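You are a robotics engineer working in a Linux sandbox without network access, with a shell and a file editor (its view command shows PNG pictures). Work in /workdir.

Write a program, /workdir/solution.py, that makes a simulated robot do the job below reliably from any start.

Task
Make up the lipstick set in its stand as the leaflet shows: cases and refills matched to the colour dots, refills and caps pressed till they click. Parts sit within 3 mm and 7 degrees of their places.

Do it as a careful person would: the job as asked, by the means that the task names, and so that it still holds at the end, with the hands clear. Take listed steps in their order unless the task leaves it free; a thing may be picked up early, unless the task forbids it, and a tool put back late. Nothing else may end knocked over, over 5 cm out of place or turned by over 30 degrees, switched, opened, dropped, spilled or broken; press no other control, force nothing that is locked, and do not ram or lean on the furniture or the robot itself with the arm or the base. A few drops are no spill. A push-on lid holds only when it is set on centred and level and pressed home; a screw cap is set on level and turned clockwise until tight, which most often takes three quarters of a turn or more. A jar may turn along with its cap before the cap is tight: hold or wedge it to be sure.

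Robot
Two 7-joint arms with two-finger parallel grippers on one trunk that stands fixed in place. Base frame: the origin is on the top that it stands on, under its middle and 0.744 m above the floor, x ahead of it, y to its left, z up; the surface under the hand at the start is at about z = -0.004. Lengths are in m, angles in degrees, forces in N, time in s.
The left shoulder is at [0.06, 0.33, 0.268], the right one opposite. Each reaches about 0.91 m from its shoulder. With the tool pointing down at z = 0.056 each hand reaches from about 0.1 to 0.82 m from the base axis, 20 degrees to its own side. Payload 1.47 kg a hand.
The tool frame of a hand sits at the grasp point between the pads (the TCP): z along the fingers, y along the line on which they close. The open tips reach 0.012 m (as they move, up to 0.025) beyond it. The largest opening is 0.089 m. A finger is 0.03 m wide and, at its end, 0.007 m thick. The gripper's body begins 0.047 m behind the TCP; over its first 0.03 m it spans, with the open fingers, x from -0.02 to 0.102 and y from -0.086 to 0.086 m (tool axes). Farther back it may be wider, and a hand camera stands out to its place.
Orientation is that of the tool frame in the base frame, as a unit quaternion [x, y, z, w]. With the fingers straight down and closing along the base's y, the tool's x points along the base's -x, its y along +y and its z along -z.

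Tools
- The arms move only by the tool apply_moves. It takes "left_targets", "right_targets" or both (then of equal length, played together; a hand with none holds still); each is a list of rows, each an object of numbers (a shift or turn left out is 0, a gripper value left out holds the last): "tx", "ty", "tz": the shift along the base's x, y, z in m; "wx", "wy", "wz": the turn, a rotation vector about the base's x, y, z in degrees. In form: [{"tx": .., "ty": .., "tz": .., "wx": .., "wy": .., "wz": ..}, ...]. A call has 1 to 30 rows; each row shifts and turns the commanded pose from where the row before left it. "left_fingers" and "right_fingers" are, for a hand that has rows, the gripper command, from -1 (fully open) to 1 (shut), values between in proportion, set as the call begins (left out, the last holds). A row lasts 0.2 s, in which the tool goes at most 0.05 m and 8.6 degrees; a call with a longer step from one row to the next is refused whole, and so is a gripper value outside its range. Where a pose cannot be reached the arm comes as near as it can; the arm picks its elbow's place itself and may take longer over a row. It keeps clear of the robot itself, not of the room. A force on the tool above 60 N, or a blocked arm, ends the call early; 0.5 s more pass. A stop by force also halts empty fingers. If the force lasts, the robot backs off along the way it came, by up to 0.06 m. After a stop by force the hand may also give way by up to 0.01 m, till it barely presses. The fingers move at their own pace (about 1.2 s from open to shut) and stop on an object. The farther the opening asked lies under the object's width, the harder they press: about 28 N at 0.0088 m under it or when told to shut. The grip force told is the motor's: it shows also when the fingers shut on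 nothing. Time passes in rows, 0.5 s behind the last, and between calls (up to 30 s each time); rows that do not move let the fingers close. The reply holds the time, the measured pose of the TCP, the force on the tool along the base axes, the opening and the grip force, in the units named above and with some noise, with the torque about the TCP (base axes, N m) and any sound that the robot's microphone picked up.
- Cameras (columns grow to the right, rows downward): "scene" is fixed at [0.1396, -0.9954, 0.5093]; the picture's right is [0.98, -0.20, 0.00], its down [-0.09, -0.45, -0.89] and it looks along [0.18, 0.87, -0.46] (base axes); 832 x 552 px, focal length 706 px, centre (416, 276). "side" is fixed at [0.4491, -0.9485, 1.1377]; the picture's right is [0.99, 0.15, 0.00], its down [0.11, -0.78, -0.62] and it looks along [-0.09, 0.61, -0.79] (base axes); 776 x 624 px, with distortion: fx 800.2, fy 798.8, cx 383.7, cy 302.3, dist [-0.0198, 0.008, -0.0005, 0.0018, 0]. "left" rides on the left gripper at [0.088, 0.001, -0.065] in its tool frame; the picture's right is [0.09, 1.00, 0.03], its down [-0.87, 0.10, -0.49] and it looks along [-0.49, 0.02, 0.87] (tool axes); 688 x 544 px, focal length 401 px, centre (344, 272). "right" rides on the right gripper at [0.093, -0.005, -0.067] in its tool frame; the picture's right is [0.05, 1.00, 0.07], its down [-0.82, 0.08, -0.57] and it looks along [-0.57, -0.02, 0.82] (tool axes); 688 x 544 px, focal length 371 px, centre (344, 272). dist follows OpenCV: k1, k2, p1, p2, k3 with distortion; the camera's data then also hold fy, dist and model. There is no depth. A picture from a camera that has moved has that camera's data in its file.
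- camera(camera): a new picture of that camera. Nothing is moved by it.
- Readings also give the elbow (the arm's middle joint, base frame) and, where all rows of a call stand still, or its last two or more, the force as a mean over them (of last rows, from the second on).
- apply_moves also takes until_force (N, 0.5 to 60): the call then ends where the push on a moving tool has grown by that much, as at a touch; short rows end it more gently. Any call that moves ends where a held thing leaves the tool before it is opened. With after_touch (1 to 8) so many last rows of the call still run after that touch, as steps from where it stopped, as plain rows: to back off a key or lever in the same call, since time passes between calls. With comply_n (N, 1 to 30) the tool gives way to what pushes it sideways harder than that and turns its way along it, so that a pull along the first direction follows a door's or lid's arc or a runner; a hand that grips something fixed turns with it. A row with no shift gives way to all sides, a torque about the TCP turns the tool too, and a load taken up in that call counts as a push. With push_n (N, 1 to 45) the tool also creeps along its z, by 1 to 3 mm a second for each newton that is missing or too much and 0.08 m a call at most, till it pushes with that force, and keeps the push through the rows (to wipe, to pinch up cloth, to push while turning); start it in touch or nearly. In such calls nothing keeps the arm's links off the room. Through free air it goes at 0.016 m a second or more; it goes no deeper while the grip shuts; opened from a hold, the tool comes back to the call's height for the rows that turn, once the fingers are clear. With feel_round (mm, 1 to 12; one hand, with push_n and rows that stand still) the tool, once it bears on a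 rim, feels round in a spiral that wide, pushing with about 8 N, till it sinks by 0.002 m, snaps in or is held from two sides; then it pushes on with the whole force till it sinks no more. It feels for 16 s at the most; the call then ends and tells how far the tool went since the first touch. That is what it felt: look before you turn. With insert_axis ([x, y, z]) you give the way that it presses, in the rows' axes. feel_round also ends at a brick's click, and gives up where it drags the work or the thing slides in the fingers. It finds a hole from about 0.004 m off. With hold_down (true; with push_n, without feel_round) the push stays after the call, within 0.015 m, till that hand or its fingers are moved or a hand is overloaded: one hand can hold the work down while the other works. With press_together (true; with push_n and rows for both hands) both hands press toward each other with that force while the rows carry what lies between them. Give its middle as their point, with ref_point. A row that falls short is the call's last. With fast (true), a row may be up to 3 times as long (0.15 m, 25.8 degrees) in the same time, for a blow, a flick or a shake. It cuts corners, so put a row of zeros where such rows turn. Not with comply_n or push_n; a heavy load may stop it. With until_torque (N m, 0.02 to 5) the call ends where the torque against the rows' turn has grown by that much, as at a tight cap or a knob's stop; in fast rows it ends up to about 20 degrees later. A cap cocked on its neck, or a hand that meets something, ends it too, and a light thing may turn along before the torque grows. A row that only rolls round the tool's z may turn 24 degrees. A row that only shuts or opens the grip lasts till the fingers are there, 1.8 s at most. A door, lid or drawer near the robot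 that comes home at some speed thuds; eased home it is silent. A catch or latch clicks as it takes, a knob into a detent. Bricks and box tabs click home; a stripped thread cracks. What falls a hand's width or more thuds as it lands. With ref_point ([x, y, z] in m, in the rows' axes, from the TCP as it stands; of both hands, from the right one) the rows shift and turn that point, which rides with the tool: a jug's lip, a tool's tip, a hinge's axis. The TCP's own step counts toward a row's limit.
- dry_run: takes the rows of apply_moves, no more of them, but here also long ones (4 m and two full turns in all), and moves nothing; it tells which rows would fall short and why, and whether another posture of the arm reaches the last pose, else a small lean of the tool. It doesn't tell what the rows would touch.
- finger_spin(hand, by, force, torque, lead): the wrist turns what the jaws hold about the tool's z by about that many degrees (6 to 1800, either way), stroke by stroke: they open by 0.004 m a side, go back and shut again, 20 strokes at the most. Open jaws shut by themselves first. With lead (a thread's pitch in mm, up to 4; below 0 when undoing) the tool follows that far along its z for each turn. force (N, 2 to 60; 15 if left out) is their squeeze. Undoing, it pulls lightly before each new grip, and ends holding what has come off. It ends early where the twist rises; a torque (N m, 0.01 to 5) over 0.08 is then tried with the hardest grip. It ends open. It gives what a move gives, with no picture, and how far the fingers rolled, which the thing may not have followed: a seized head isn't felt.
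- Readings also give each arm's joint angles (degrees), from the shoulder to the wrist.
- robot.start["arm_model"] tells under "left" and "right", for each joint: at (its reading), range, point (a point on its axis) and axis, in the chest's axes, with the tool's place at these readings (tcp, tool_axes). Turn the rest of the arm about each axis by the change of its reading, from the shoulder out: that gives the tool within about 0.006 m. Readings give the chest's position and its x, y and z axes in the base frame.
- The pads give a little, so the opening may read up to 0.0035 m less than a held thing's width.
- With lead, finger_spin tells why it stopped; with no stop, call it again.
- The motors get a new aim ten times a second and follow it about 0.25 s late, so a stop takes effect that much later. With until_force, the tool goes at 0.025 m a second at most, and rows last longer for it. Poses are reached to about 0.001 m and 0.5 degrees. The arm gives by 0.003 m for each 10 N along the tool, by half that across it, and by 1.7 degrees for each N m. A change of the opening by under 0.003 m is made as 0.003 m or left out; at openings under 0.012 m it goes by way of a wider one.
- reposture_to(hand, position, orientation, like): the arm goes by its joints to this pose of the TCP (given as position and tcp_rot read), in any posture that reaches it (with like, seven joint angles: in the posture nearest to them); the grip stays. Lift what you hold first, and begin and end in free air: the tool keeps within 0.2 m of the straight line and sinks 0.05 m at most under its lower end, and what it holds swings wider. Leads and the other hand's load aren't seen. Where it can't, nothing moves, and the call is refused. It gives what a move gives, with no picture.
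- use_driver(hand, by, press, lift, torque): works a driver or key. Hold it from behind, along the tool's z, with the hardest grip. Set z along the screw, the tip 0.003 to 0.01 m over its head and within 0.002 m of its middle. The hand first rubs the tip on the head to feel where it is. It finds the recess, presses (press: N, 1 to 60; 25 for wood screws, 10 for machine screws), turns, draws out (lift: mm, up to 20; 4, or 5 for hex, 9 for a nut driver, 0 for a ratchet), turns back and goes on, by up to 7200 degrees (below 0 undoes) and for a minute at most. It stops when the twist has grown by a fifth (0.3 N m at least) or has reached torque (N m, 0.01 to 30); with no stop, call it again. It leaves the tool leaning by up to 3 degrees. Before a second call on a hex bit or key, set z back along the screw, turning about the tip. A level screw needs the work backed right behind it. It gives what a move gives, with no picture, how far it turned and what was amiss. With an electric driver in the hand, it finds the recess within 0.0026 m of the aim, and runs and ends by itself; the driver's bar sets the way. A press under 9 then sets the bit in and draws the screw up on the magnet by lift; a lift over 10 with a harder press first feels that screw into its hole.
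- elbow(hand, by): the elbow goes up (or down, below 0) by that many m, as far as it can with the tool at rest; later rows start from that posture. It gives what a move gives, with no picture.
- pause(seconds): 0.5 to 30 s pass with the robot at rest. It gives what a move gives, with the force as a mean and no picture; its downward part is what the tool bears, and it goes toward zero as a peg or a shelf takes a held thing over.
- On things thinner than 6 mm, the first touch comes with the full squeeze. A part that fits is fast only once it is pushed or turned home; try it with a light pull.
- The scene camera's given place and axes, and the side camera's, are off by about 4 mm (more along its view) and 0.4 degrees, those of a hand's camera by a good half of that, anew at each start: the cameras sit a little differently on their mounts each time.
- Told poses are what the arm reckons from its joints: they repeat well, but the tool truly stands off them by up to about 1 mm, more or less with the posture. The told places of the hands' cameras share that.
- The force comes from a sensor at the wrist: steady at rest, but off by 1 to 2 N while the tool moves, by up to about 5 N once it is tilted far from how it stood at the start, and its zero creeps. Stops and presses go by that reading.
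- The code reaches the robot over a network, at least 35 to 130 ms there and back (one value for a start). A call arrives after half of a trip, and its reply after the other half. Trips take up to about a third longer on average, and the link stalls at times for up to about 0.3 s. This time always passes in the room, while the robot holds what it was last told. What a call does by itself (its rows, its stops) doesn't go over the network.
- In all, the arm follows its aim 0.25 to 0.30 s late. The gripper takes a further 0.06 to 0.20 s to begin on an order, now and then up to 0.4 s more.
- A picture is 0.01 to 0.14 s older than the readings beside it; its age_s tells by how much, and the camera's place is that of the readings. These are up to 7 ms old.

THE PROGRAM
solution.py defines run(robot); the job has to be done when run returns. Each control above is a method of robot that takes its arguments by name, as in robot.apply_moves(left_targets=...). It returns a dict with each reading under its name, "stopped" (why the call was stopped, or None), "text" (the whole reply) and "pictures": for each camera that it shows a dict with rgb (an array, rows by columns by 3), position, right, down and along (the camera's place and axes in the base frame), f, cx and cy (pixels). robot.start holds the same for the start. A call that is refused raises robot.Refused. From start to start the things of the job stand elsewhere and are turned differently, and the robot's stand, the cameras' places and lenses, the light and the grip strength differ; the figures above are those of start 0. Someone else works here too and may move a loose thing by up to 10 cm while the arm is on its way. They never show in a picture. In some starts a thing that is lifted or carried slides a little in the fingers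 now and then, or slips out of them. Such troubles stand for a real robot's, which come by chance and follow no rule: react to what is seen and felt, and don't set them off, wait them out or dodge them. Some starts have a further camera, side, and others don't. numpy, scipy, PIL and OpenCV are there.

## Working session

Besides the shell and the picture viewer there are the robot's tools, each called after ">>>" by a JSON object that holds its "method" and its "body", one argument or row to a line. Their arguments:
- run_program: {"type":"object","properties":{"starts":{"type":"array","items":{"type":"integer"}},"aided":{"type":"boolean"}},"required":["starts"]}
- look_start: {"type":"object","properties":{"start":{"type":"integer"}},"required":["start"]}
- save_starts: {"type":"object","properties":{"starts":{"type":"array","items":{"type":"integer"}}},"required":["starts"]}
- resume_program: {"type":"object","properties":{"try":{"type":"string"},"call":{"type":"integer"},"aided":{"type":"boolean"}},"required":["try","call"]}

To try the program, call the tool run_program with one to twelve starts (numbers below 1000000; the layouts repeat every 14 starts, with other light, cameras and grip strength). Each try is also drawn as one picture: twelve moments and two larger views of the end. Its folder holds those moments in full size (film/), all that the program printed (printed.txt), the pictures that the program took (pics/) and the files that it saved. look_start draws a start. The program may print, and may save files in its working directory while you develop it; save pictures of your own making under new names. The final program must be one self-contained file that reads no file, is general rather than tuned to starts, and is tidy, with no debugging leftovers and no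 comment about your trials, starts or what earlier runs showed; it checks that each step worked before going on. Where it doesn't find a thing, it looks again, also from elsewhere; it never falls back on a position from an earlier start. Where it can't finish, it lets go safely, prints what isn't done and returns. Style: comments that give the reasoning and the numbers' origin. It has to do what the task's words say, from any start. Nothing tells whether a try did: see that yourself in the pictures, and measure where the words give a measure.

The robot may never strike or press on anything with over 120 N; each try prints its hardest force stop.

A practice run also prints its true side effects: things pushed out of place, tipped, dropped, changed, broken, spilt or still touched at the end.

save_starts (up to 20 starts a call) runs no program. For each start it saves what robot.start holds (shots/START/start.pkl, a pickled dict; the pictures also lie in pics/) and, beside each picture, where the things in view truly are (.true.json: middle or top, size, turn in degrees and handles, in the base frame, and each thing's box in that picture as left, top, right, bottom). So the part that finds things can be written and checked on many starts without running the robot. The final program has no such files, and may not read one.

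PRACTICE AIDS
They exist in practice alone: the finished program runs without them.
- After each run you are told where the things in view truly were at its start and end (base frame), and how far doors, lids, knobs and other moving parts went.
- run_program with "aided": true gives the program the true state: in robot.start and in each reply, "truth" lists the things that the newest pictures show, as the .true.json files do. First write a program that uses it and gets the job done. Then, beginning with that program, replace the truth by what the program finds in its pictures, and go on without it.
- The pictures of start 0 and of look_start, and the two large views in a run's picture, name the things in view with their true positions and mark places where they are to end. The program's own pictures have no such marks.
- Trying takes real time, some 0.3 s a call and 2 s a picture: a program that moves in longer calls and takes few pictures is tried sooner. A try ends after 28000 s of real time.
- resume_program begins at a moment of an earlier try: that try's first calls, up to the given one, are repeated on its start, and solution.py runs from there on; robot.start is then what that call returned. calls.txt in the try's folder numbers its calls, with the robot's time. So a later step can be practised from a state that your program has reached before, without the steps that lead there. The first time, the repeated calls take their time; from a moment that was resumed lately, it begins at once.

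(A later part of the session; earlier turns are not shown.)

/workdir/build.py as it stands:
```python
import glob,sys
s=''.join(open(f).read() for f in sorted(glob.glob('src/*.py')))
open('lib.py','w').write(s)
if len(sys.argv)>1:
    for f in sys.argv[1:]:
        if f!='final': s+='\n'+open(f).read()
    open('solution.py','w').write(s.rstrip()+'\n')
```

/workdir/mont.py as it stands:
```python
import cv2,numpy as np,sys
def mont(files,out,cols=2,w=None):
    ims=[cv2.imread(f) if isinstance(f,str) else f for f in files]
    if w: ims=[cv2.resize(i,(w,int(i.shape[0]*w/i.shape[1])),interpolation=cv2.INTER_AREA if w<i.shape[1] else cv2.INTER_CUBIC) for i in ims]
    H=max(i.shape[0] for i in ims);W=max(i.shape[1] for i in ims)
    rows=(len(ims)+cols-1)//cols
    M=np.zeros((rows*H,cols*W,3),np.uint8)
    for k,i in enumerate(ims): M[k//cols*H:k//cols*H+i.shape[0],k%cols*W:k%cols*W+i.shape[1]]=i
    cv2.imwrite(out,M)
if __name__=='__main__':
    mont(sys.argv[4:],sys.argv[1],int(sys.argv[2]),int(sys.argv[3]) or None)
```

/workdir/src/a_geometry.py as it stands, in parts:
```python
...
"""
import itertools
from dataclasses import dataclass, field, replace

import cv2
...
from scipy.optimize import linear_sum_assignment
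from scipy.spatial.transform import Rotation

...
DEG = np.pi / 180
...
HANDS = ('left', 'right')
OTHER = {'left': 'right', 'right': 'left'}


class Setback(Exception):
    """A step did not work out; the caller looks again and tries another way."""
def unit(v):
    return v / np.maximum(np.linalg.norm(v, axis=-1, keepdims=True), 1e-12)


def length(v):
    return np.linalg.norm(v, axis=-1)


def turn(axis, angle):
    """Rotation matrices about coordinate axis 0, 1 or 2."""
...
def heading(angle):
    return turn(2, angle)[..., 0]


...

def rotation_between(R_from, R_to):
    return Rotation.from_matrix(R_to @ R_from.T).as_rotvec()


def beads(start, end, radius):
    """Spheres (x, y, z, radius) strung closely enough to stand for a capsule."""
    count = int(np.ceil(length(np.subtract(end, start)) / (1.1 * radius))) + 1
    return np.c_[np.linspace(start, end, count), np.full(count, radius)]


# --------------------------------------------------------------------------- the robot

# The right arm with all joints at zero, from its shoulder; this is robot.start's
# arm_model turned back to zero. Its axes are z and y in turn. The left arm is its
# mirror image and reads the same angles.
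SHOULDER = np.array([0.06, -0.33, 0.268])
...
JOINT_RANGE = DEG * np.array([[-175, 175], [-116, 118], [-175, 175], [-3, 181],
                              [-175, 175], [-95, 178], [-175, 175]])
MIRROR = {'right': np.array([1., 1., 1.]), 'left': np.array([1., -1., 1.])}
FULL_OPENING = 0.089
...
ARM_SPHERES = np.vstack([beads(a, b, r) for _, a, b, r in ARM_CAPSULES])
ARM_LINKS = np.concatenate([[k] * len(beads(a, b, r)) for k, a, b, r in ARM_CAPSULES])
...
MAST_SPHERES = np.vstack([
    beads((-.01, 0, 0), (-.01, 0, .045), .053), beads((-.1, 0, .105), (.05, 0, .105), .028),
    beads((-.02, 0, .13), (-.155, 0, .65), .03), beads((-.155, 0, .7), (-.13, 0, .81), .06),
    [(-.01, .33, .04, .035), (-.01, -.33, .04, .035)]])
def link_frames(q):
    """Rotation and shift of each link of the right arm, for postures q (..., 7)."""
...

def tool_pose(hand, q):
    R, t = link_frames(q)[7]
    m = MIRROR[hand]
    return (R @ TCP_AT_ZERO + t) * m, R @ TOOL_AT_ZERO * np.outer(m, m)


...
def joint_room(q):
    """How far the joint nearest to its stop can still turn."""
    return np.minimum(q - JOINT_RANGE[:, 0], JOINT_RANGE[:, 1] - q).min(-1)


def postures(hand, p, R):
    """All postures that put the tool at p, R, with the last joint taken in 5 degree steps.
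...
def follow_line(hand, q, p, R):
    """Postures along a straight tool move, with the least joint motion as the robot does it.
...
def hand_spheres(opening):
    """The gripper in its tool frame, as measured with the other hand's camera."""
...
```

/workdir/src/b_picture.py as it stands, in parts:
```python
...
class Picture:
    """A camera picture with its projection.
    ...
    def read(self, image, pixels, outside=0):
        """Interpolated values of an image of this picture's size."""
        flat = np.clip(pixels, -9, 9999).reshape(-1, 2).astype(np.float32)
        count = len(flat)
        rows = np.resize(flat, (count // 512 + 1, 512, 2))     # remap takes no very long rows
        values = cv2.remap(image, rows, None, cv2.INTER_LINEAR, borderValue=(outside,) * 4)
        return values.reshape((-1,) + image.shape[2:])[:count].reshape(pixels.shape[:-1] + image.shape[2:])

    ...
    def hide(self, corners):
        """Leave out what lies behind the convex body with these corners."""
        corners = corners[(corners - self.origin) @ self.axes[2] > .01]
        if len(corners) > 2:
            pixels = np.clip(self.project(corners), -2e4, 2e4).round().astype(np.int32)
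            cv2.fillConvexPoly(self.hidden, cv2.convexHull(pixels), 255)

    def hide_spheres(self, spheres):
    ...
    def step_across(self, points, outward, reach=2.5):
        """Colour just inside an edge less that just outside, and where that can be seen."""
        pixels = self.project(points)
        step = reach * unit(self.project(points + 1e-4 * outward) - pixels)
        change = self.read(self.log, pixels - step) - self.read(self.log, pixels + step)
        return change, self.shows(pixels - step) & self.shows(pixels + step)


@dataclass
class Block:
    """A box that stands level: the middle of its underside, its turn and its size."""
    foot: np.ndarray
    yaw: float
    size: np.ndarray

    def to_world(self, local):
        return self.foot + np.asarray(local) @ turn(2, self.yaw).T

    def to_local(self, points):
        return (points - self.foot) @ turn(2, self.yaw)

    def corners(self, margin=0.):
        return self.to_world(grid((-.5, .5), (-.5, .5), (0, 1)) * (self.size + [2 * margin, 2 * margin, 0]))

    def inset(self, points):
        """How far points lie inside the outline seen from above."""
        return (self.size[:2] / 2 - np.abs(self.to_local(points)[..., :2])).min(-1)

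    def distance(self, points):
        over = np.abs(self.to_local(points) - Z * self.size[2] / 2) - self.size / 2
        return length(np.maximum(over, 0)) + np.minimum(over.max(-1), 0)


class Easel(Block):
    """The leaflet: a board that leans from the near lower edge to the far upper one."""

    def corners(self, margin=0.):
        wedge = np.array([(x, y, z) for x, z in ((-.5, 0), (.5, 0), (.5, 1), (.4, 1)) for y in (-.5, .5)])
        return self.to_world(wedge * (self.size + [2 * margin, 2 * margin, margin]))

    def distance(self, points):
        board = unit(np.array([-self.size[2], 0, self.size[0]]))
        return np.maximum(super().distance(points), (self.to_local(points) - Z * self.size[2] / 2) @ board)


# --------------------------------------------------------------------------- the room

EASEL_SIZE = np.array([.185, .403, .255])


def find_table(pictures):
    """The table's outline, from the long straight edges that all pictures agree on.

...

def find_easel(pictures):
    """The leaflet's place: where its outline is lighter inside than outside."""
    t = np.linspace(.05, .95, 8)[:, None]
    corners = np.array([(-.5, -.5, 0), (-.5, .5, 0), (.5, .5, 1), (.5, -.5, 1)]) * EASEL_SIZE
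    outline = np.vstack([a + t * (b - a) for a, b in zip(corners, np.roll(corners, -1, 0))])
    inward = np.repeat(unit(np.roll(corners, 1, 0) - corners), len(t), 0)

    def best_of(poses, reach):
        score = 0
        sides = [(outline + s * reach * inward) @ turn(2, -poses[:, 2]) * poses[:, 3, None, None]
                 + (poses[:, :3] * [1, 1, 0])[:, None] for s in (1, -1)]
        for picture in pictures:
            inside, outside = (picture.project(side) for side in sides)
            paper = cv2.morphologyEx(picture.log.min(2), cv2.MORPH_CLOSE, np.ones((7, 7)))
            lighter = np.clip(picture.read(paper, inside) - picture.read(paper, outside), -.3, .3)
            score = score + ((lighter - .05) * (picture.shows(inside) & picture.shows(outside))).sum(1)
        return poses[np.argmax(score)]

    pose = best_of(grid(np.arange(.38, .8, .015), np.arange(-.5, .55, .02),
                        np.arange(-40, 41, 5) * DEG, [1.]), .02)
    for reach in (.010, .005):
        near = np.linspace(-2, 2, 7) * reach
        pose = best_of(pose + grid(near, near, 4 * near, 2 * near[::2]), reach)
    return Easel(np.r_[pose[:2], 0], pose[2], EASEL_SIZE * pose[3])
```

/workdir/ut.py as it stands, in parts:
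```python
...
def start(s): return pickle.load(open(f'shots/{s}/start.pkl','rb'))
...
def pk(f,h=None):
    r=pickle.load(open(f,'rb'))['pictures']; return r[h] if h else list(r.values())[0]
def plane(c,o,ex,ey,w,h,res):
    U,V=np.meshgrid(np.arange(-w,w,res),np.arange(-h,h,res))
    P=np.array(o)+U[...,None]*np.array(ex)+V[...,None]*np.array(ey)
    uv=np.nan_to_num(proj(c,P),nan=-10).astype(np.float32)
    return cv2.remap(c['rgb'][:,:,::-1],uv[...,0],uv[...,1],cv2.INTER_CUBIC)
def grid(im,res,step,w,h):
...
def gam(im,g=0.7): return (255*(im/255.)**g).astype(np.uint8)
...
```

View /workdir/v/a.png

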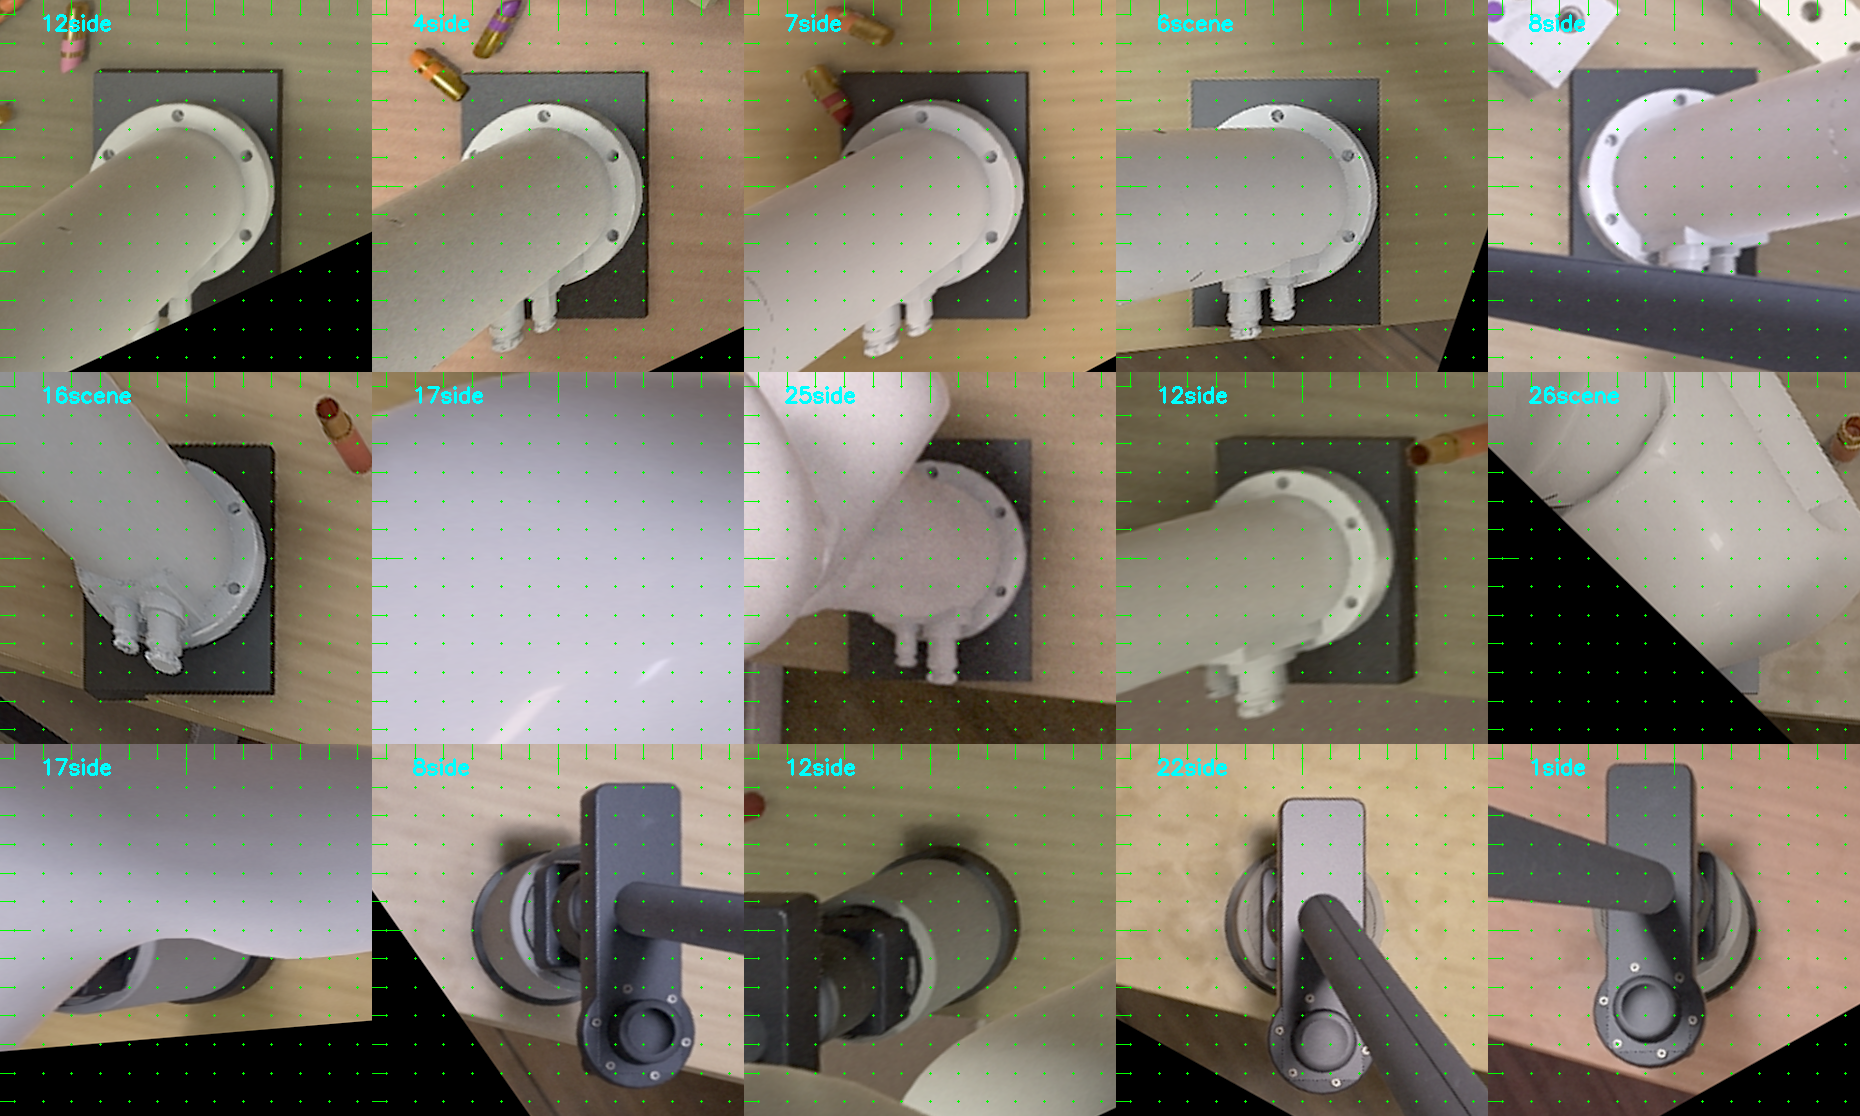

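```bash
cd /workdir && grep -h -o "heard[^']*" runs/*/printed.txt | sort | uniq -c; grep -h -o "'[a-zA-Z][^']*'" runs/*/printed.txt | cut -c1-230 | sed 's/[0-9.]\+/N/g' | sort | uniq -c | sort -rn | head -20; python - <<'E'
from ut import *
r=pickle.load(open('runs/007_start3/k2.pkl','rb'));print(r['st'].keys());print(r['st']['text'][-700:]); print({k:v for k,v in list(r['pictures'].values())[0].items() if k!='rgb'})
d='runs/002_start0/'
ims=[]
for n in ('brush0','brush1','brush2'):
    c=pk(d+n+'.pkl'); o=np.array([.258,-.538,.046]); v=c['position']-o; ex=np.cross([0,0,1],v); ex/=np.linalg.norm(ex)
    ims+=[grid(gam(plane(c,o,ex,[0,0,-1],.03,.06,.00025)),.00025,.01,.03,.06), cv2.resize(gam(c['rgb'][:,:,::-1]),None,fx=.55,fy=.55)]
mont(ims,'v/a.png',6)
E
```

```text
      2 heard: snap
     75 'yaw'
     75 'tilt'
     75 'size'
     75 'name'
     75 'foot_top_z'
     75 'centre'
     22 'fill'
     22 'case'
     20 'lipstick refill'
     20 'lipstick case'
     20 'clear lipstick cap'
      6 'text'
      6 'stopped'
      6 'pictures'
      5 'lipstick stand'
      5 'lipstick leaflet'
      5 'lip brush'
      4 'truth'
      4 's body; short by N m and N degrees; no clear posture reaches the last pose from here)", '
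      2 'right'
dict_keys(['stopped', 'text', 'clock', 'left_position', 'left_tcp_rot', 'left_contact_force', 'left_moment', 'left_grip_width', 'left_gripper_force', 'left_joint angles', 'left_elbow', 'right_position', 'right_tcp_rot', 'right_contact_force', 'right_moment', 'right_grip_width', 'right_gripper_force', 'right_joint angles', 'right_elbow', "right joints allow a turn about the tool's z of", 'chest position', 'chest axes', 'truth'])
left_contact_force: [0.1, -0.1, -0.3]
left_moment: [-0.02, 0.01, -0.03]
left_grip_width: 0.036
left_gripper_force: 0.2
left_joint angles: [19.1, -23.9, -54.8, 131.7, 18.6, 86.8, -124.2]
left_elbow: [-0.012, 0.4, 0.548]
right_position: [0.2784, 0.1534, 0.1251]
right_tcp_rot: [0.353, 0.936, 0.002, -0.002]
right_contact_force: [0.2, -0.1, 0.3]
right_moment: [0.01, 0.02, 0.0]
right_grip_width: 0.0213
right_gripper_force: 27.9
right_joint angles: [79.7, 18.6, -15.3, 111.6, 6.6, 50.4, -77.7]
right_elbow: [0.0993, -0.193, 0.5302]
right joints allow a turn about the tool's z of: [280.0, -100.0]
chest position: [-0.0001, -0.0001, 0.2681]
chest axes: [[1.0, 0.0, 0.0], [0.0, 1.0, 0.0], [0.0, 0.0, 1.0]]
{'position': array([0.207 , 0.2106, 0.1928]), 'right': array([0.6353, 0.7717, 0.0317]), 'down': array([ 0.6752, -0.5749,  0.4621]), 'along': array([ 0.3749, -0.2721, -0.8862]), 'f': 349.8, 'cx': 344.0, 'cy': 272.0, 'age_s': 0.04}
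```

View /workdir/v/a.png

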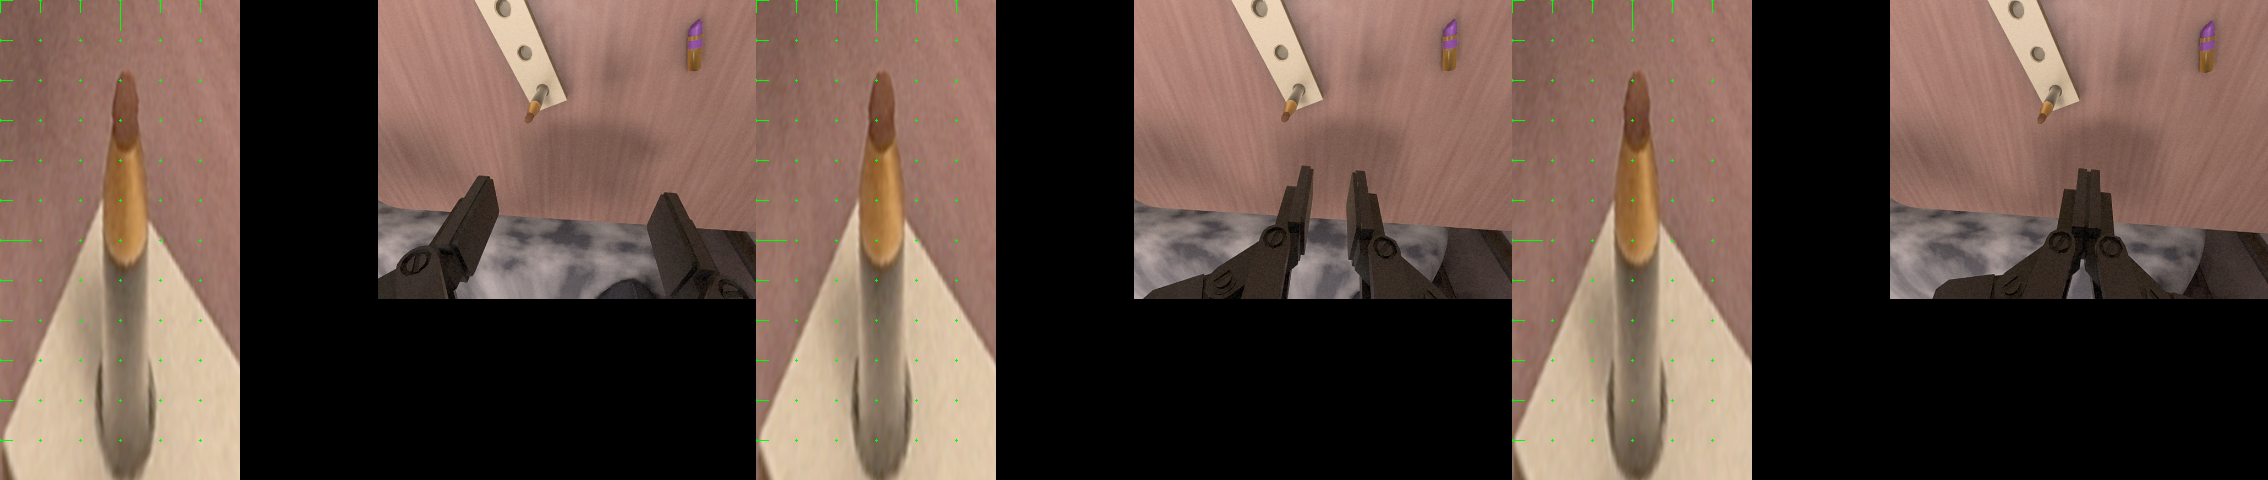

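```bash
cd /workdir && python - <<'E'
import re
s=open('src/a_geometry.py').read()
s=s.replace('''    return np.c_[np.cross(axes, tcp - points) * MIRROR[hand], -axes * MIRROR[hand]].T \\
        if hand == 'left' else np.c_[np.cross(axes, tcp - points), axes].T
''','''    m = MIRROR[hand]
    return np.c_[np.cross(axes, tcp - points) * m, axes * m * m[1]].T
''')
s=s.replace('''def tool_pose(hand, q):''','''def link_spheres(hand, q):
    centres = np.concatenate([ARM_SPHERES[ARM_LINKS == k, :3] @ np.swapaxes(R, -1, -2) + t[..., None, :]
                              for k, (R, t) in enumerate(link_frames(q))], -2)
    return with_radii(centres * MIRROR[hand], ARM_SPHERES[:, 3])


def tool_pose(hand, q):''')
s=s.replace('''

# --------------------------------------------------------------------------- the robot
''','''

def with_radii(centres, radii):
    return np.concatenate([centres, np.broadcast_to(radii[:, None], centres.shape[:-1] + (1,))], -1)


def placed(spheres, p, R):
    """Spheres given in a frame, for one or many poses p, R of that frame."""
    return with_radii(spheres[:, :3] @ np.swapaxes(R, -1, -2) + p[..., None, :], spheres[:, 3])


def gaps_to(spheres, others):
    """Each sphere's gap to the nearest of the others."""
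    gaps = (cdist(spheres.reshape(-1, 4)[:, :3], others[:, :3]) - others[:, 3]).min(1, initial=9)
    return gaps.reshape(spheres.shape[:-1]) - spheres[..., 3]


# --------------------------------------------------------------------------- the robot
''')
s=s.replace('''def rotation_between(''','''def frame(z, y):
    """The orientation with this z axis and with its y axis as near to y as can be."""
    x = unit(np.cross(y, z))
    return np.stack([x, np.cross(unit(z), x), unit(z) + 0 * x], -1)


def rotation_between(''')
s=s.replace("from scipy.spatial.transform","from scipy.spatial.distance import cdist\nfrom scipy.spatial.transform")
s=s.replace("OTHER = {'left': 'right', 'right': 'left'}\n","OTHER = {'left': 'right', 'right': 'left'}\nNO_SPHERES = np.zeros((0, 4))\nRANDOM = np.random.default_rng(0)\n")
open('src/a_geometry.py','w').write(s)

b=open('src/b_picture.py').read()
i=b.index('@dataclass\nclass Block'); j=b.index('# --------------------------------------------------------------------------- the room')
blocks=b[i:j]
open('src/e_picture.py','w').write(b[:i]+b[j:])
import os; os.remove('src/b_picture.py')
open('src/b_things.py','w').write('''
# --------------------------------------------------------------------------- the things

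# Sizes were measured in the hand cameras' pictures and hold for a stand 0.22 m long.
# All things of the set scale with the stand, whose length is measured at every start.

@dataclass(frozen=True)
class Kind:
    name: str
    zones: tuple    # (upper end, radius, surface) of each cylinder, from the foot up
    seat: float     # height of the foot over the stand's top when the part is home
    mouth: float    # height there of the rim that it has to pass
    hold: float     # height over the foot at which the fingertips end when it is put in


CASE = Kind('case', ((.0255, .0100, 'colour'), (.028, .0100, 'gold'), (.040, .0082, 'gold')),
            seat=-.0154, mouth=0, hold=.021)
REFILL = Kind('refill', ((.0214, .0064, 'gold'), (.0296, .0064, 'colour'), (.0337, .0064, 'gold'),
                         (.046, .0054, 'colour')), seat=.0060, mouth=.0246, hold=.025)
CAP = Kind('cap', ((.005, .0109, 'gold'), (.0452, .0109, 'clear')), seat=.0130, mouth=.0246, hold=.024)
BRUSH = Kind('brush', ((.051, .0056, 'black'), (.076, .0047, 'gold'), (.0915, .003, 'brown')),
             seat=-.0154, mouth=0, hold=.040)
KINDS = (CASE, REFILL, CAP, BRUSH)      # in the leaflet's order

STAND_SIZE = np.array([.220, .0665, .025])
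SOCKETS = np.array([(x, .0079, .025) for x in (-.0842, -.0411, .002, .0451, .0882)])
DOTS = SOCKETS[:4] - .0278 * Y
HOLDER_SIZE = np.array([.210, .043, .015])
# The plate under each arm, level with the base frame, and the arm's flange on it.
FOOT_PLATE = np.array([.170, .128, .02])
FLANGES = np.vstack([np.c_[(SHOULDER * [1, 1, 0] + .053 * heading(np.arange(24) * 15 * DEG)) * m,
                           np.full(24, .010)] for m in MIRROR.values()])


@dataclass(eq=False)
class Part:
    """A case, refill, cap or brush; the axis points from the foot to the head."""
    kind: Kind
    foot: np.ndarray
    axis: np.ndarray
    scale: float
    socket: int = None      # the one whose dot has its colour

    @property
    def height(self):
        return self.kind.zones[-1][0] * self.scale

    @property
    def width(self):
        return 2 * self.kind.zones[0][1] * self.scale

    @property
    def middle(self):
        return self.at(self.height / 2)

    def at(self, height):
        return self.foot + height * self.axis

    def moved(self, p, R):
        return replace(self, foot=R @ self.foot + p, axis=R @ self.axis)

    def seen_from(self, p, R):
        return self.moved(-R.T @ p, R.T)

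    def spheres(self):
        return beads(self.at(self.width / 3), self.at(self.height - self.width / 3), .53 * self.width)


'''+blocks.replace('class Easel(Block):','''class Stand(Block):
    @property
    def scale(self):
        return self.size[0] / STAND_SIZE[0]

    def over_socket(self, socket, height=0.):
        return self.to_world((SOCKETS[socket] + height * Z) * self.scale)

    def home(self, kind, socket):
        return Part(kind, self.over_socket(socket, kind.seat), Z, self.scale, socket)


class Easel(Block):''')+'''@dataclass
class Room:
    """All that is known of the surroundings."""
    table: Block
    easel: Easel
    stand: Stand = None
    holder: Block = None
    loose: list = field(default_factory=list)
    seated: list = field(default_factory=list)      # (kind, socket)

    @property
    def level(self):
        return self.table.foot[2]

    def blocks(self):
        plates = [Block(SHOULDER * m * [1, 1, 0] - [.007, 0, FOOT_PLATE[2] + .001], 0, FOOT_PLATE)
                  for m in MIRROR.values()]
        return plates + [block for block in (self.stand, self.holder) if block]

    def parts(self):
        return self.loose + [self.stand.home(*place) for place in self.seated]


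''')
E
cat > src/c_plan.py <<'E'
# --------------------------------------------------------------------------- planning

# About how far a turn of each joint by one radian moves the arm.
LEVERS = np.array([.5, .5, .35, .35, .2, .25, .08])
# The gaps to the table, walls, leaflet, things and the rest of the robot are kept apart,
# for the tool and for the links; last comes the arm's gap to itself. DOUBT is how wrong
# each may be (the links add the play of the elbow); ROOMY is wanted on top in transit.
DOUBT = np.array([.0005, .010, .004, .001, .002, .01, .015, .012, .01, .002, .002])
ROOMY = np.array([.070, .040, .030, .025, .030, .06, .030, .030, .03, .030, .020])


@dataclass
class Way:
    """Straight tool moves from pose to pose, with the postures that they pass through."""
    cost: float
    poses: list
    postures: np.ndarray


class Space:
    """Where one arm can go with its fingers at one opening."""

    def __init__(self, room, hand, opening, avoid=NO_SPHERES, load=None, without=()):
        self.room, self.hand = room, hand
        self.tool = np.vstack([hand_spheres(opening), load.spheres() if load else NO_SPHERES])
        self.parts = np.vstack([FLANGES] + [part.spheres() for part in room.parts() if not any(
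            length((part.foot - point)[:2]) < .004 for point in without)])
        other_foot = link_spheres(OTHER[hand], np.zeros(7))[ARM_LINKS == 0]
        self.robot = np.vstack([MAST_SPHERES, other_foot, avoid])

    def _gaps_of(self, spheres):
        room, centres = self.room, spheres[..., :3]
        local = room.table.to_local(centres)
        table, walls, easel, blocks = np.array([
            local[..., 2], (room.table.size / 2 - local)[..., :2].min(-1) + WALL_GAP,
            room.easel.distance(centres),
            np.min([block.distance(centres) for block in room.blocks()], 0)]) - spheres[..., 3]
        return np.stack([table, walls, easel, np.minimum(blocks, gaps_to(spheres, self.parts)),
                         gaps_to(spheres, self.robot)], -1).min(-2)

    def tool_gaps(self, p, R):
        return self._gaps_of(placed(self.tool, p, R)) - DOUBT[:5]

    def gaps(self, q):
        """The eleven gaps for each of the postures q; all are positive where it is free."""
        tool, links = placed(self.tool, *tool_pose(self.hand, q)), link_spheres(self.hand, q)
        own = np.min([(length(a[:, :, None, :3] - b[:, None, :, :3]) - a[:, :, None, 3] - b[:, None, :, 3]).min((1, 2))
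                      for a, b in ((tool[:, self.tool[:, 3] > .005], links[:, ARM_LINKS < 6]),
                                   (links[:, ARM_LINKS > 4], links[:, ARM_LINKS < 3]))], 0)
        return np.c_[self._gaps_of(tool), self._gaps_of(links), own] - DOUBT

    def ways(self, q_now, options):
        """The ways to run through one of the options (cost, poses), roughly the best first."""
        ranked = []
        for cost, poses in options:
            points = np.vstack([np.linspace(a[0], b[0], 7) for a, b in zip(poses, poses[1:] + poses[-1:])])
            gaps = self.tool_gaps(points, poses[-1][1]).min(0)
            if gaps.min() > 0:
                # A gap that shrinks to nothing weighs as much as a metre of travel.
                cost += np.exp(-gaps[1:] / [.015, .008, .003, .008]).sum()
                q = postures(self.hand, *poses[-1])
                # Stops, a straight elbow or wrist and a twisted arm make fine moves poor.
                poor = (np.exp(-joint_room(q) / (8 * DEG)) + np.exp((35 * DEG - q[:, 3]) / (10 * DEG))
                        + np.exp(-np.abs(q[:, 5]) / (15 * DEG)) + .08 * q[:, 2] ** 2 + .04 * q[:, 4] ** 2)
                ranked += [(c, poses, posture) for c, posture in
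                           zip(cost + poor + .4 * length((q - q_now) * LEVERS), q)]
        ranked.sort(key=lambda entry: entry[0])
        tries = Counter()
        for first in range(0, len(ranked), 250):
            batch = ranked[first:first + 250]
            gaps = self.gaps(np.array([entry[2] for entry in batch]))[:, 5:]
            costs = np.array([entry[0] for entry in batch]) + np.exp(-np.maximum(gaps, 0) / .015).sum(1)
            for i in np.argsort(costs):
                _, poses, q = batch[i]
                if gaps[i].min() > 0 and tries[id(poses)] < 6:
                    tries[id(poses)] += 1
                    path = self.follow(q, poses[-2::-1])
                    if path is not None:
                        yield Way(costs[i], poses, path[::-1])

    def follow(self, q, poses):
        """The postures on straight moves from q through the poses, or None if they aren't free."""
        path = q[None]
        for pose in poses:
            line = follow_line(self.hand, path[-1], *pose)
            if line is None or self.gaps(line[1:]).min() < 0:
                return None
            path = np.vstack([path, line])
        return path

    def route(self, start, goal):
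        """Postures to pass on straight joint moves; two random trees grow till they meet."""
        ends = np.array([start, goal])
        end_gaps = self.gaps(ends)

        def free(a, b):
            q = np.linspace(a, b, int(np.abs(b - a) @ LEVERS / .02) + 2)
            # Where an end is tight, the gap only has to widen with the distance from it.
            away = np.maximum(length((q - ends[:, None]) * LEVERS) - .04, 0)[..., None]
            need = np.minimum(share * ROOMY, (np.minimum(end_gaps * .7, end_gaps - .001)[:, None]
                                              + .25 * share * away).min(0))
            return all((self.gaps(q[i::4]) >= need[i::4]).all() for i in range(min(4, len(q))))

        for share, draws in ((1, 150), (.5, 400), (.2, 1000)):
            path = [start, goal] if free(start, goal) else None
            trees = [[[start]], [[goal]]]
            for draw in range(draws):
                if path:
                    break
                aim = np.clip(start + RANDOM.random() * (goal - start) + RANDOM.normal(size=7)
                              * RANDOM.uniform(.1, .4 + min(draw / 60, 1.5)), *(JOINT_RANGE + [.08, -.08]).T)
                mine, theirs = trees[draw % 2], trees[1 - draw % 2]
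                branch = min(mine, key=lambda b: length((b[-1] - aim) * LEVERS))
                q = branch[-1] + (aim - branch[-1]) * min(1, .25 / length((aim - branch[-1]) * LEVERS))
                if free(branch[-1], q):
                    mine.append(branch + [q])
                    facing = min(theirs, key=lambda b: length((b[-1] - q) * LEVERS))
                    if free(q, facing[-1]):
                        path = (mine[-1] + facing[::-1])[::-1 if draw % 2 else 1]
            if path:
                short, i = [], 0
                while i < len(path) - 1:
                    i = next(j for j in range(len(path) - 1, i, -1) if j == i + 1 or free(path[i], path[j]))
                    short.append(path[i])
                return short
        raise Setback(f'no free route for the {self.hand} arm')


E
cat > src/d_arm.py <<'E'
# --------------------------------------------------------------------------- the arms

class Slipped(Setback):
    """The fingers no longer hold their part."""


class Arm:
    """One arm: its readings and its moves. Both arms share one dict of readings."""

    def __init__(self, robot, hand, readings, room):
        self.robot, self.hand, self.readings, self.room = robot, hand, readings, room
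        self.other = None
        self.load = None                    # the part in the fingers, in the tool frame
        self.camera_error = np.zeros(3)     # in the tool frame

    def _reading(self, name):
        return np.asarray(self.readings[f'{self.hand}_{name}'], float)

    q = property(lambda self: self._reading('joint angles') * DEG)
    p = property(lambda self: self._reading('position'))
    R = property(lambda self: Rotation.from_quat(self._reading('tcp_rot')).as_matrix())
    force = property(lambda self: self._reading('contact_force'))
    opening = property(lambda self: float(self._reading('grip_width')))
    carried = property(lambda self: self.load.moved(self.p, self.R))

    def spheres(self, q=None):
        """The arm as it stands, or all that it fills in the given postures."""
        tool = np.vstack([hand_spheres(self.opening), self.load.spheres() if self.load else NO_SPHERES])
        pose = (self.p, self.R) if q is None else tool_pose(self.hand, q)
        return np.concatenate([link_spheres(self.hand, self.q if q is None else q),
                               placed(tool, *pose)], -2).reshape(-1, 4)

    def call(self, control, **arguments):
        """Run a control of the robot and tell whether it was stopped on the way."""
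        try:
            self.readings.update(getattr(self.robot, control)(**arguments))
        except self.robot.Refused as refusal:
            raise Setback(f'{control} was refused: {refusal}') from refusal
        for arm in (self, self.other):
            if arm.load and arm.opening < .4 * arm.load.width:
                lost, arm.load = arm.carried, None
                raise Slipped(f'the {lost.kind.name} slipped out of the {arm.hand} hand', lost)
        return bool(self.readings['stopped'])

    def rows(self, shift, swing=(0, 0, 0), step=.025):
        """Equal rows for a straight move; a call takes 30, each of 8.6 degrees at most."""
        count = int(np.clip(np.ceil(max(length(shift) / step, length(swing) / (6 * DEG))), 1, 27))
        row = np.r_[shift, np.divide(swing, DEG)] / count
        return [dict(zip(('tx', 'ty', 'tz', 'wx', 'wy', 'wz'), row.tolist()))] * count

    def play(self, rows, **options):
        return self.call('apply_moves', **{f'{self.hand}_targets': rows}, **options)

    def shift(self, shift, swing=(0, 0, 0), step=.025, **options):
        return self.play(self.rows(shift, swing, step), **options)

    def move(self, p, R, step=.025, **options):
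        return self.shift(p - self.p, rotation_between(self.R, R), step, **options)

    def can_move(self, p, R):
        reply = self.robot.dry_run(**{f'{self.hand}_targets': self.rows(p - self.p, rotation_between(self.R, R))})
        return 'fall short' not in reply['text']

    def set_opening(self, opening):
        command = float(np.clip(1 - 2 * opening / FULL_OPENING, -1, 1))
        self.play([{}, {}], **{f'{self.hand}_fingers': command})

    def travel(self, goal):
        """Go to a posture by a free route, in legs short enough for the robot to take as given."""
        for _ in range(4):
            space = Space(self.room, self.hand, self.opening, self.other.spheres(), self.load)
            legs = space.route(self.q, goal)
            while legs:
                line = np.linspace(self.q, legs[0], 9)
                points = tool_pose(self.hand, line)[0]
                # reposture_to lets the tool stray by 0.2 m and sink by 0.05 m; half is used.
                if (length(points - np.linspace(points[0], points[-1], 9)).max() > .1
                        or points[[0, -1], 2].min() - points[:, 2].min() > .025):
                    legs.insert(0, line[4])
                    continue
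                q = legs.pop(0)
                p, R = tool_pose(self.hand, q)
                if self.call('reposture_to', hand=self.hand, position=p.tolist(), like=(q / DEG).tolist(),
                             orientation=Rotation.from_matrix(R).as_quat().tolist()):
                    raise Setback(f'the {self.hand} arm was stopped: {self.readings["stopped"]}')
                if length(link_spheres(self.hand, q) - link_spheres(self.hand, self.q)).max() > .04:
                    break
            else:
                return
        raise Setback(f'the {self.hand} arm does not take the posture asked')

    def give_way(self, spheres, gap=.05):
        """Draw back, by the least move, till the arm is well clear of these spheres."""
        if gaps_to(self.spheres()[(ARM_LINKS < 2).sum():], spheres).min() > gap:
            return
        space = Space(self.room, self.hand, self.opening, self.other.spheres(), self.load)
        q = self.q + RANDOM.normal(size=(6000, 7)) * RANDOM.uniform(.1, 1, (6000, 1)) * [1, .7, .4, .7, .4, .5, .3]
        q = q[(joint_room(q) > 5 * DEG) & (tool_pose(self.hand, q)[0][:, 2] > .15)]
        q = q[np.argsort(length((q - self.q) * LEVERS) + .1 * q[:, 2] ** 2)]
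        for share in (1, .5, .2):
            for batch in np.array_split(q, 20):
                batch = batch[(space.gaps(batch) > share * ROOMY).all(1)]
                for posture in batch:
                    if gaps_to(self.spheres(posture)[(ARM_LINKS < 2).sum():], spheres).min() > 2 * share * gap:
                        return self.travel(posture)

    def enter(self, way):
        """Have the other arm make room for a way, and go to its beginning."""
        self.other.give_way(self.spheres(np.vstack([np.linspace(self.q, way.postures[0], 4)[2:], way.postures[-1]])))
        self.travel(way.postures[0])


E
python - <<'E'
s=open('/workdir/src/e_picture.py').read()
i=s.index('EASEL_SIZE = np'); j=s.index('def find_easel')
s=s[:i]+'''def find_table(pictures, easel):
    """The table's far and left edge, from the long straight edges that the pictures agree on.

    The far one lies behind the leaflet, the left one beyond the left arm's foot.
    """
    offsets = np.arange(-1.0, 1.0, .005)
    best = None
    for yaw in np.arange(-24, 24.1, 1.5) * DEG:
        total, edges = 0, []
        for axis, span in enumerate((np.arange(-.7, .7, .02), np.arange(-.05, .7, .012))):
            normal, along = turn(2, yaw).T[[axis, 1 - axis]]
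            points = offsets[:, None, None] * normal + span[:, None] * along
            votes = np.zeros(len(offsets))
            for picture in pictures:
                across, seen = picture.step_across(points, normal)
                lengthwise, _ = picture.step_across(points, along)
                # A change of 0.15 counts in full: length shall win over strength.
                sharp = np.clip((length(across) - 1.5 * length(lengthwise) - .04) / .15, 0, 1)
                share = (sharp * seen).sum(1) / (seen.sum(1) + 20)
                # The cameras' errors and the unknown height spread an edge by 15 mm.
                votes += ndimage.maximum_filter1d(share, 7) + .3 * share
            opposite = np.interp(offsets - TABLE_SIZE[axis], offsets, ndimage.maximum_filter1d(votes, 9))
            least = max((easel.corners() @ normal).max() - .03, (SHOULDER * MIRROR['left']) @ normal + .05)
            votes = (votes + .5 * opposite) * (offsets > least) * (offsets < TABLE_SIZE[axis] + .03)
            total += votes.max()
            edges.append(offsets[np.argmax(votes)])
        if best is None or total > best[0]:
            best = total, yaw, edges
    _, yaw, edges = best
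    return Block(turn(2, yaw) @ (np.r_[edges, 0] - TABLE_SIZE / 2), yaw, TABLE_SIZE)


'''+s[j:]
open('/workdir/src/e_picture.py','w').write(s)
s=open('/workdir/src/b_things.py').read()
s=s.replace("# The plate under each arm","""EASEL_SIZE = np.array([.185, .403, .255])
# The table stands in a corner, with a wall just behind its far and its left edge.
TABLE_SIZE = np.array([.825, 1.255, 0])
WALL_GAP = .01
# The plate under each arm""")
open('/workdir/src/b_things.py','w').write(s)
s=open('/workdir/src/a_geometry.py').read()
s=s.replace("import itertools\n","import itertools\nfrom collections import Counter\n")
open('/workdir/src/a_geometry.py','w').write(s)
E
python build.py && cat > t_room.py <<'E'
from ut import *
import lib as L,time,sys,os
out={}
for s in sorted(map(int,os.listdir('shots')),key=lambda s:(s%14,s)):
    st=start(s); pics=[]
    sp=np.vstack([L.MAST_SPHERES]+[L.Arm(None,h,st,None).spheres() for h in L.HANDS])
    for c in ('scene','left','right'):
        P=L.Picture(st['pictures'][c]); P.hide_spheres(sp); pics.append(P)
    E=L.find_easel(pics)
    for P in pics: P.hide(E.corners(.02))
    T=L.find_table(pics,E)
    out[s]=(T.foot,T.yaw)
    print(s,round(np.degrees(T.yaw),1),(T.foot@L.turn(2,T.yaw)+T.size/2).round(3)[:2],end='\n' if s>=14 else ' | ')
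pickle.dump(out,open('tables.pkl','wb'))
E
python t_room.py
```

```text
0 1.5 [0.725 0.445] | 14 1.5 [0.73  0.465]
28 3.0 [0.73  0.445]
42 3.0 [0.71 0.45]
1 -16.5 [0.71 0.88] | 15 -15.0 [0.715 0.875]
2 -16.5 [0.675 0.81 ] | 16 -16.5 [0.69  0.815]
3 -13.5 [0.695 0.885] | 17 -13.5 [0.685 0.875]
4 -6.0 [0.765 0.55 ] | 18 -6.0 [0.78  0.555]
5 -3.0 [0.775 0.64 ] | 19 -3.0 [0.77  0.635]
6 6.0 [0.755 0.465] | 20 6.0 [0.765 0.45 ]
7 4.5 [0.725 0.45 ] | 21 3.0 [0.72  0.475]
8 -13.5 [0.74 0.51] | 22 -13.5 [0.75  0.515]
9 -3.0 [0.63  0.805] | 23 -3.0 [0.635 0.81 ]
37 -3.0 [0.625 0.81 ]
51 -3.0 [0.64 0.81]
65 -3.0 [0.64 0.81]
79 -3.0 [0.625 0.805]
10 -1.5 [0.745 0.48 ] | 24 -1.5 [0.755 0.48 ]
11 -6.0 [0.77  0.745] | 25 -6.0 [0.75  0.745]
12 -6.0 [0.76 0.6 ] | 26 -4.5 [0.745 0.58 ]
13 1.5 [0.76  0.535] | 27 3.0 [0.765 0.515]
```

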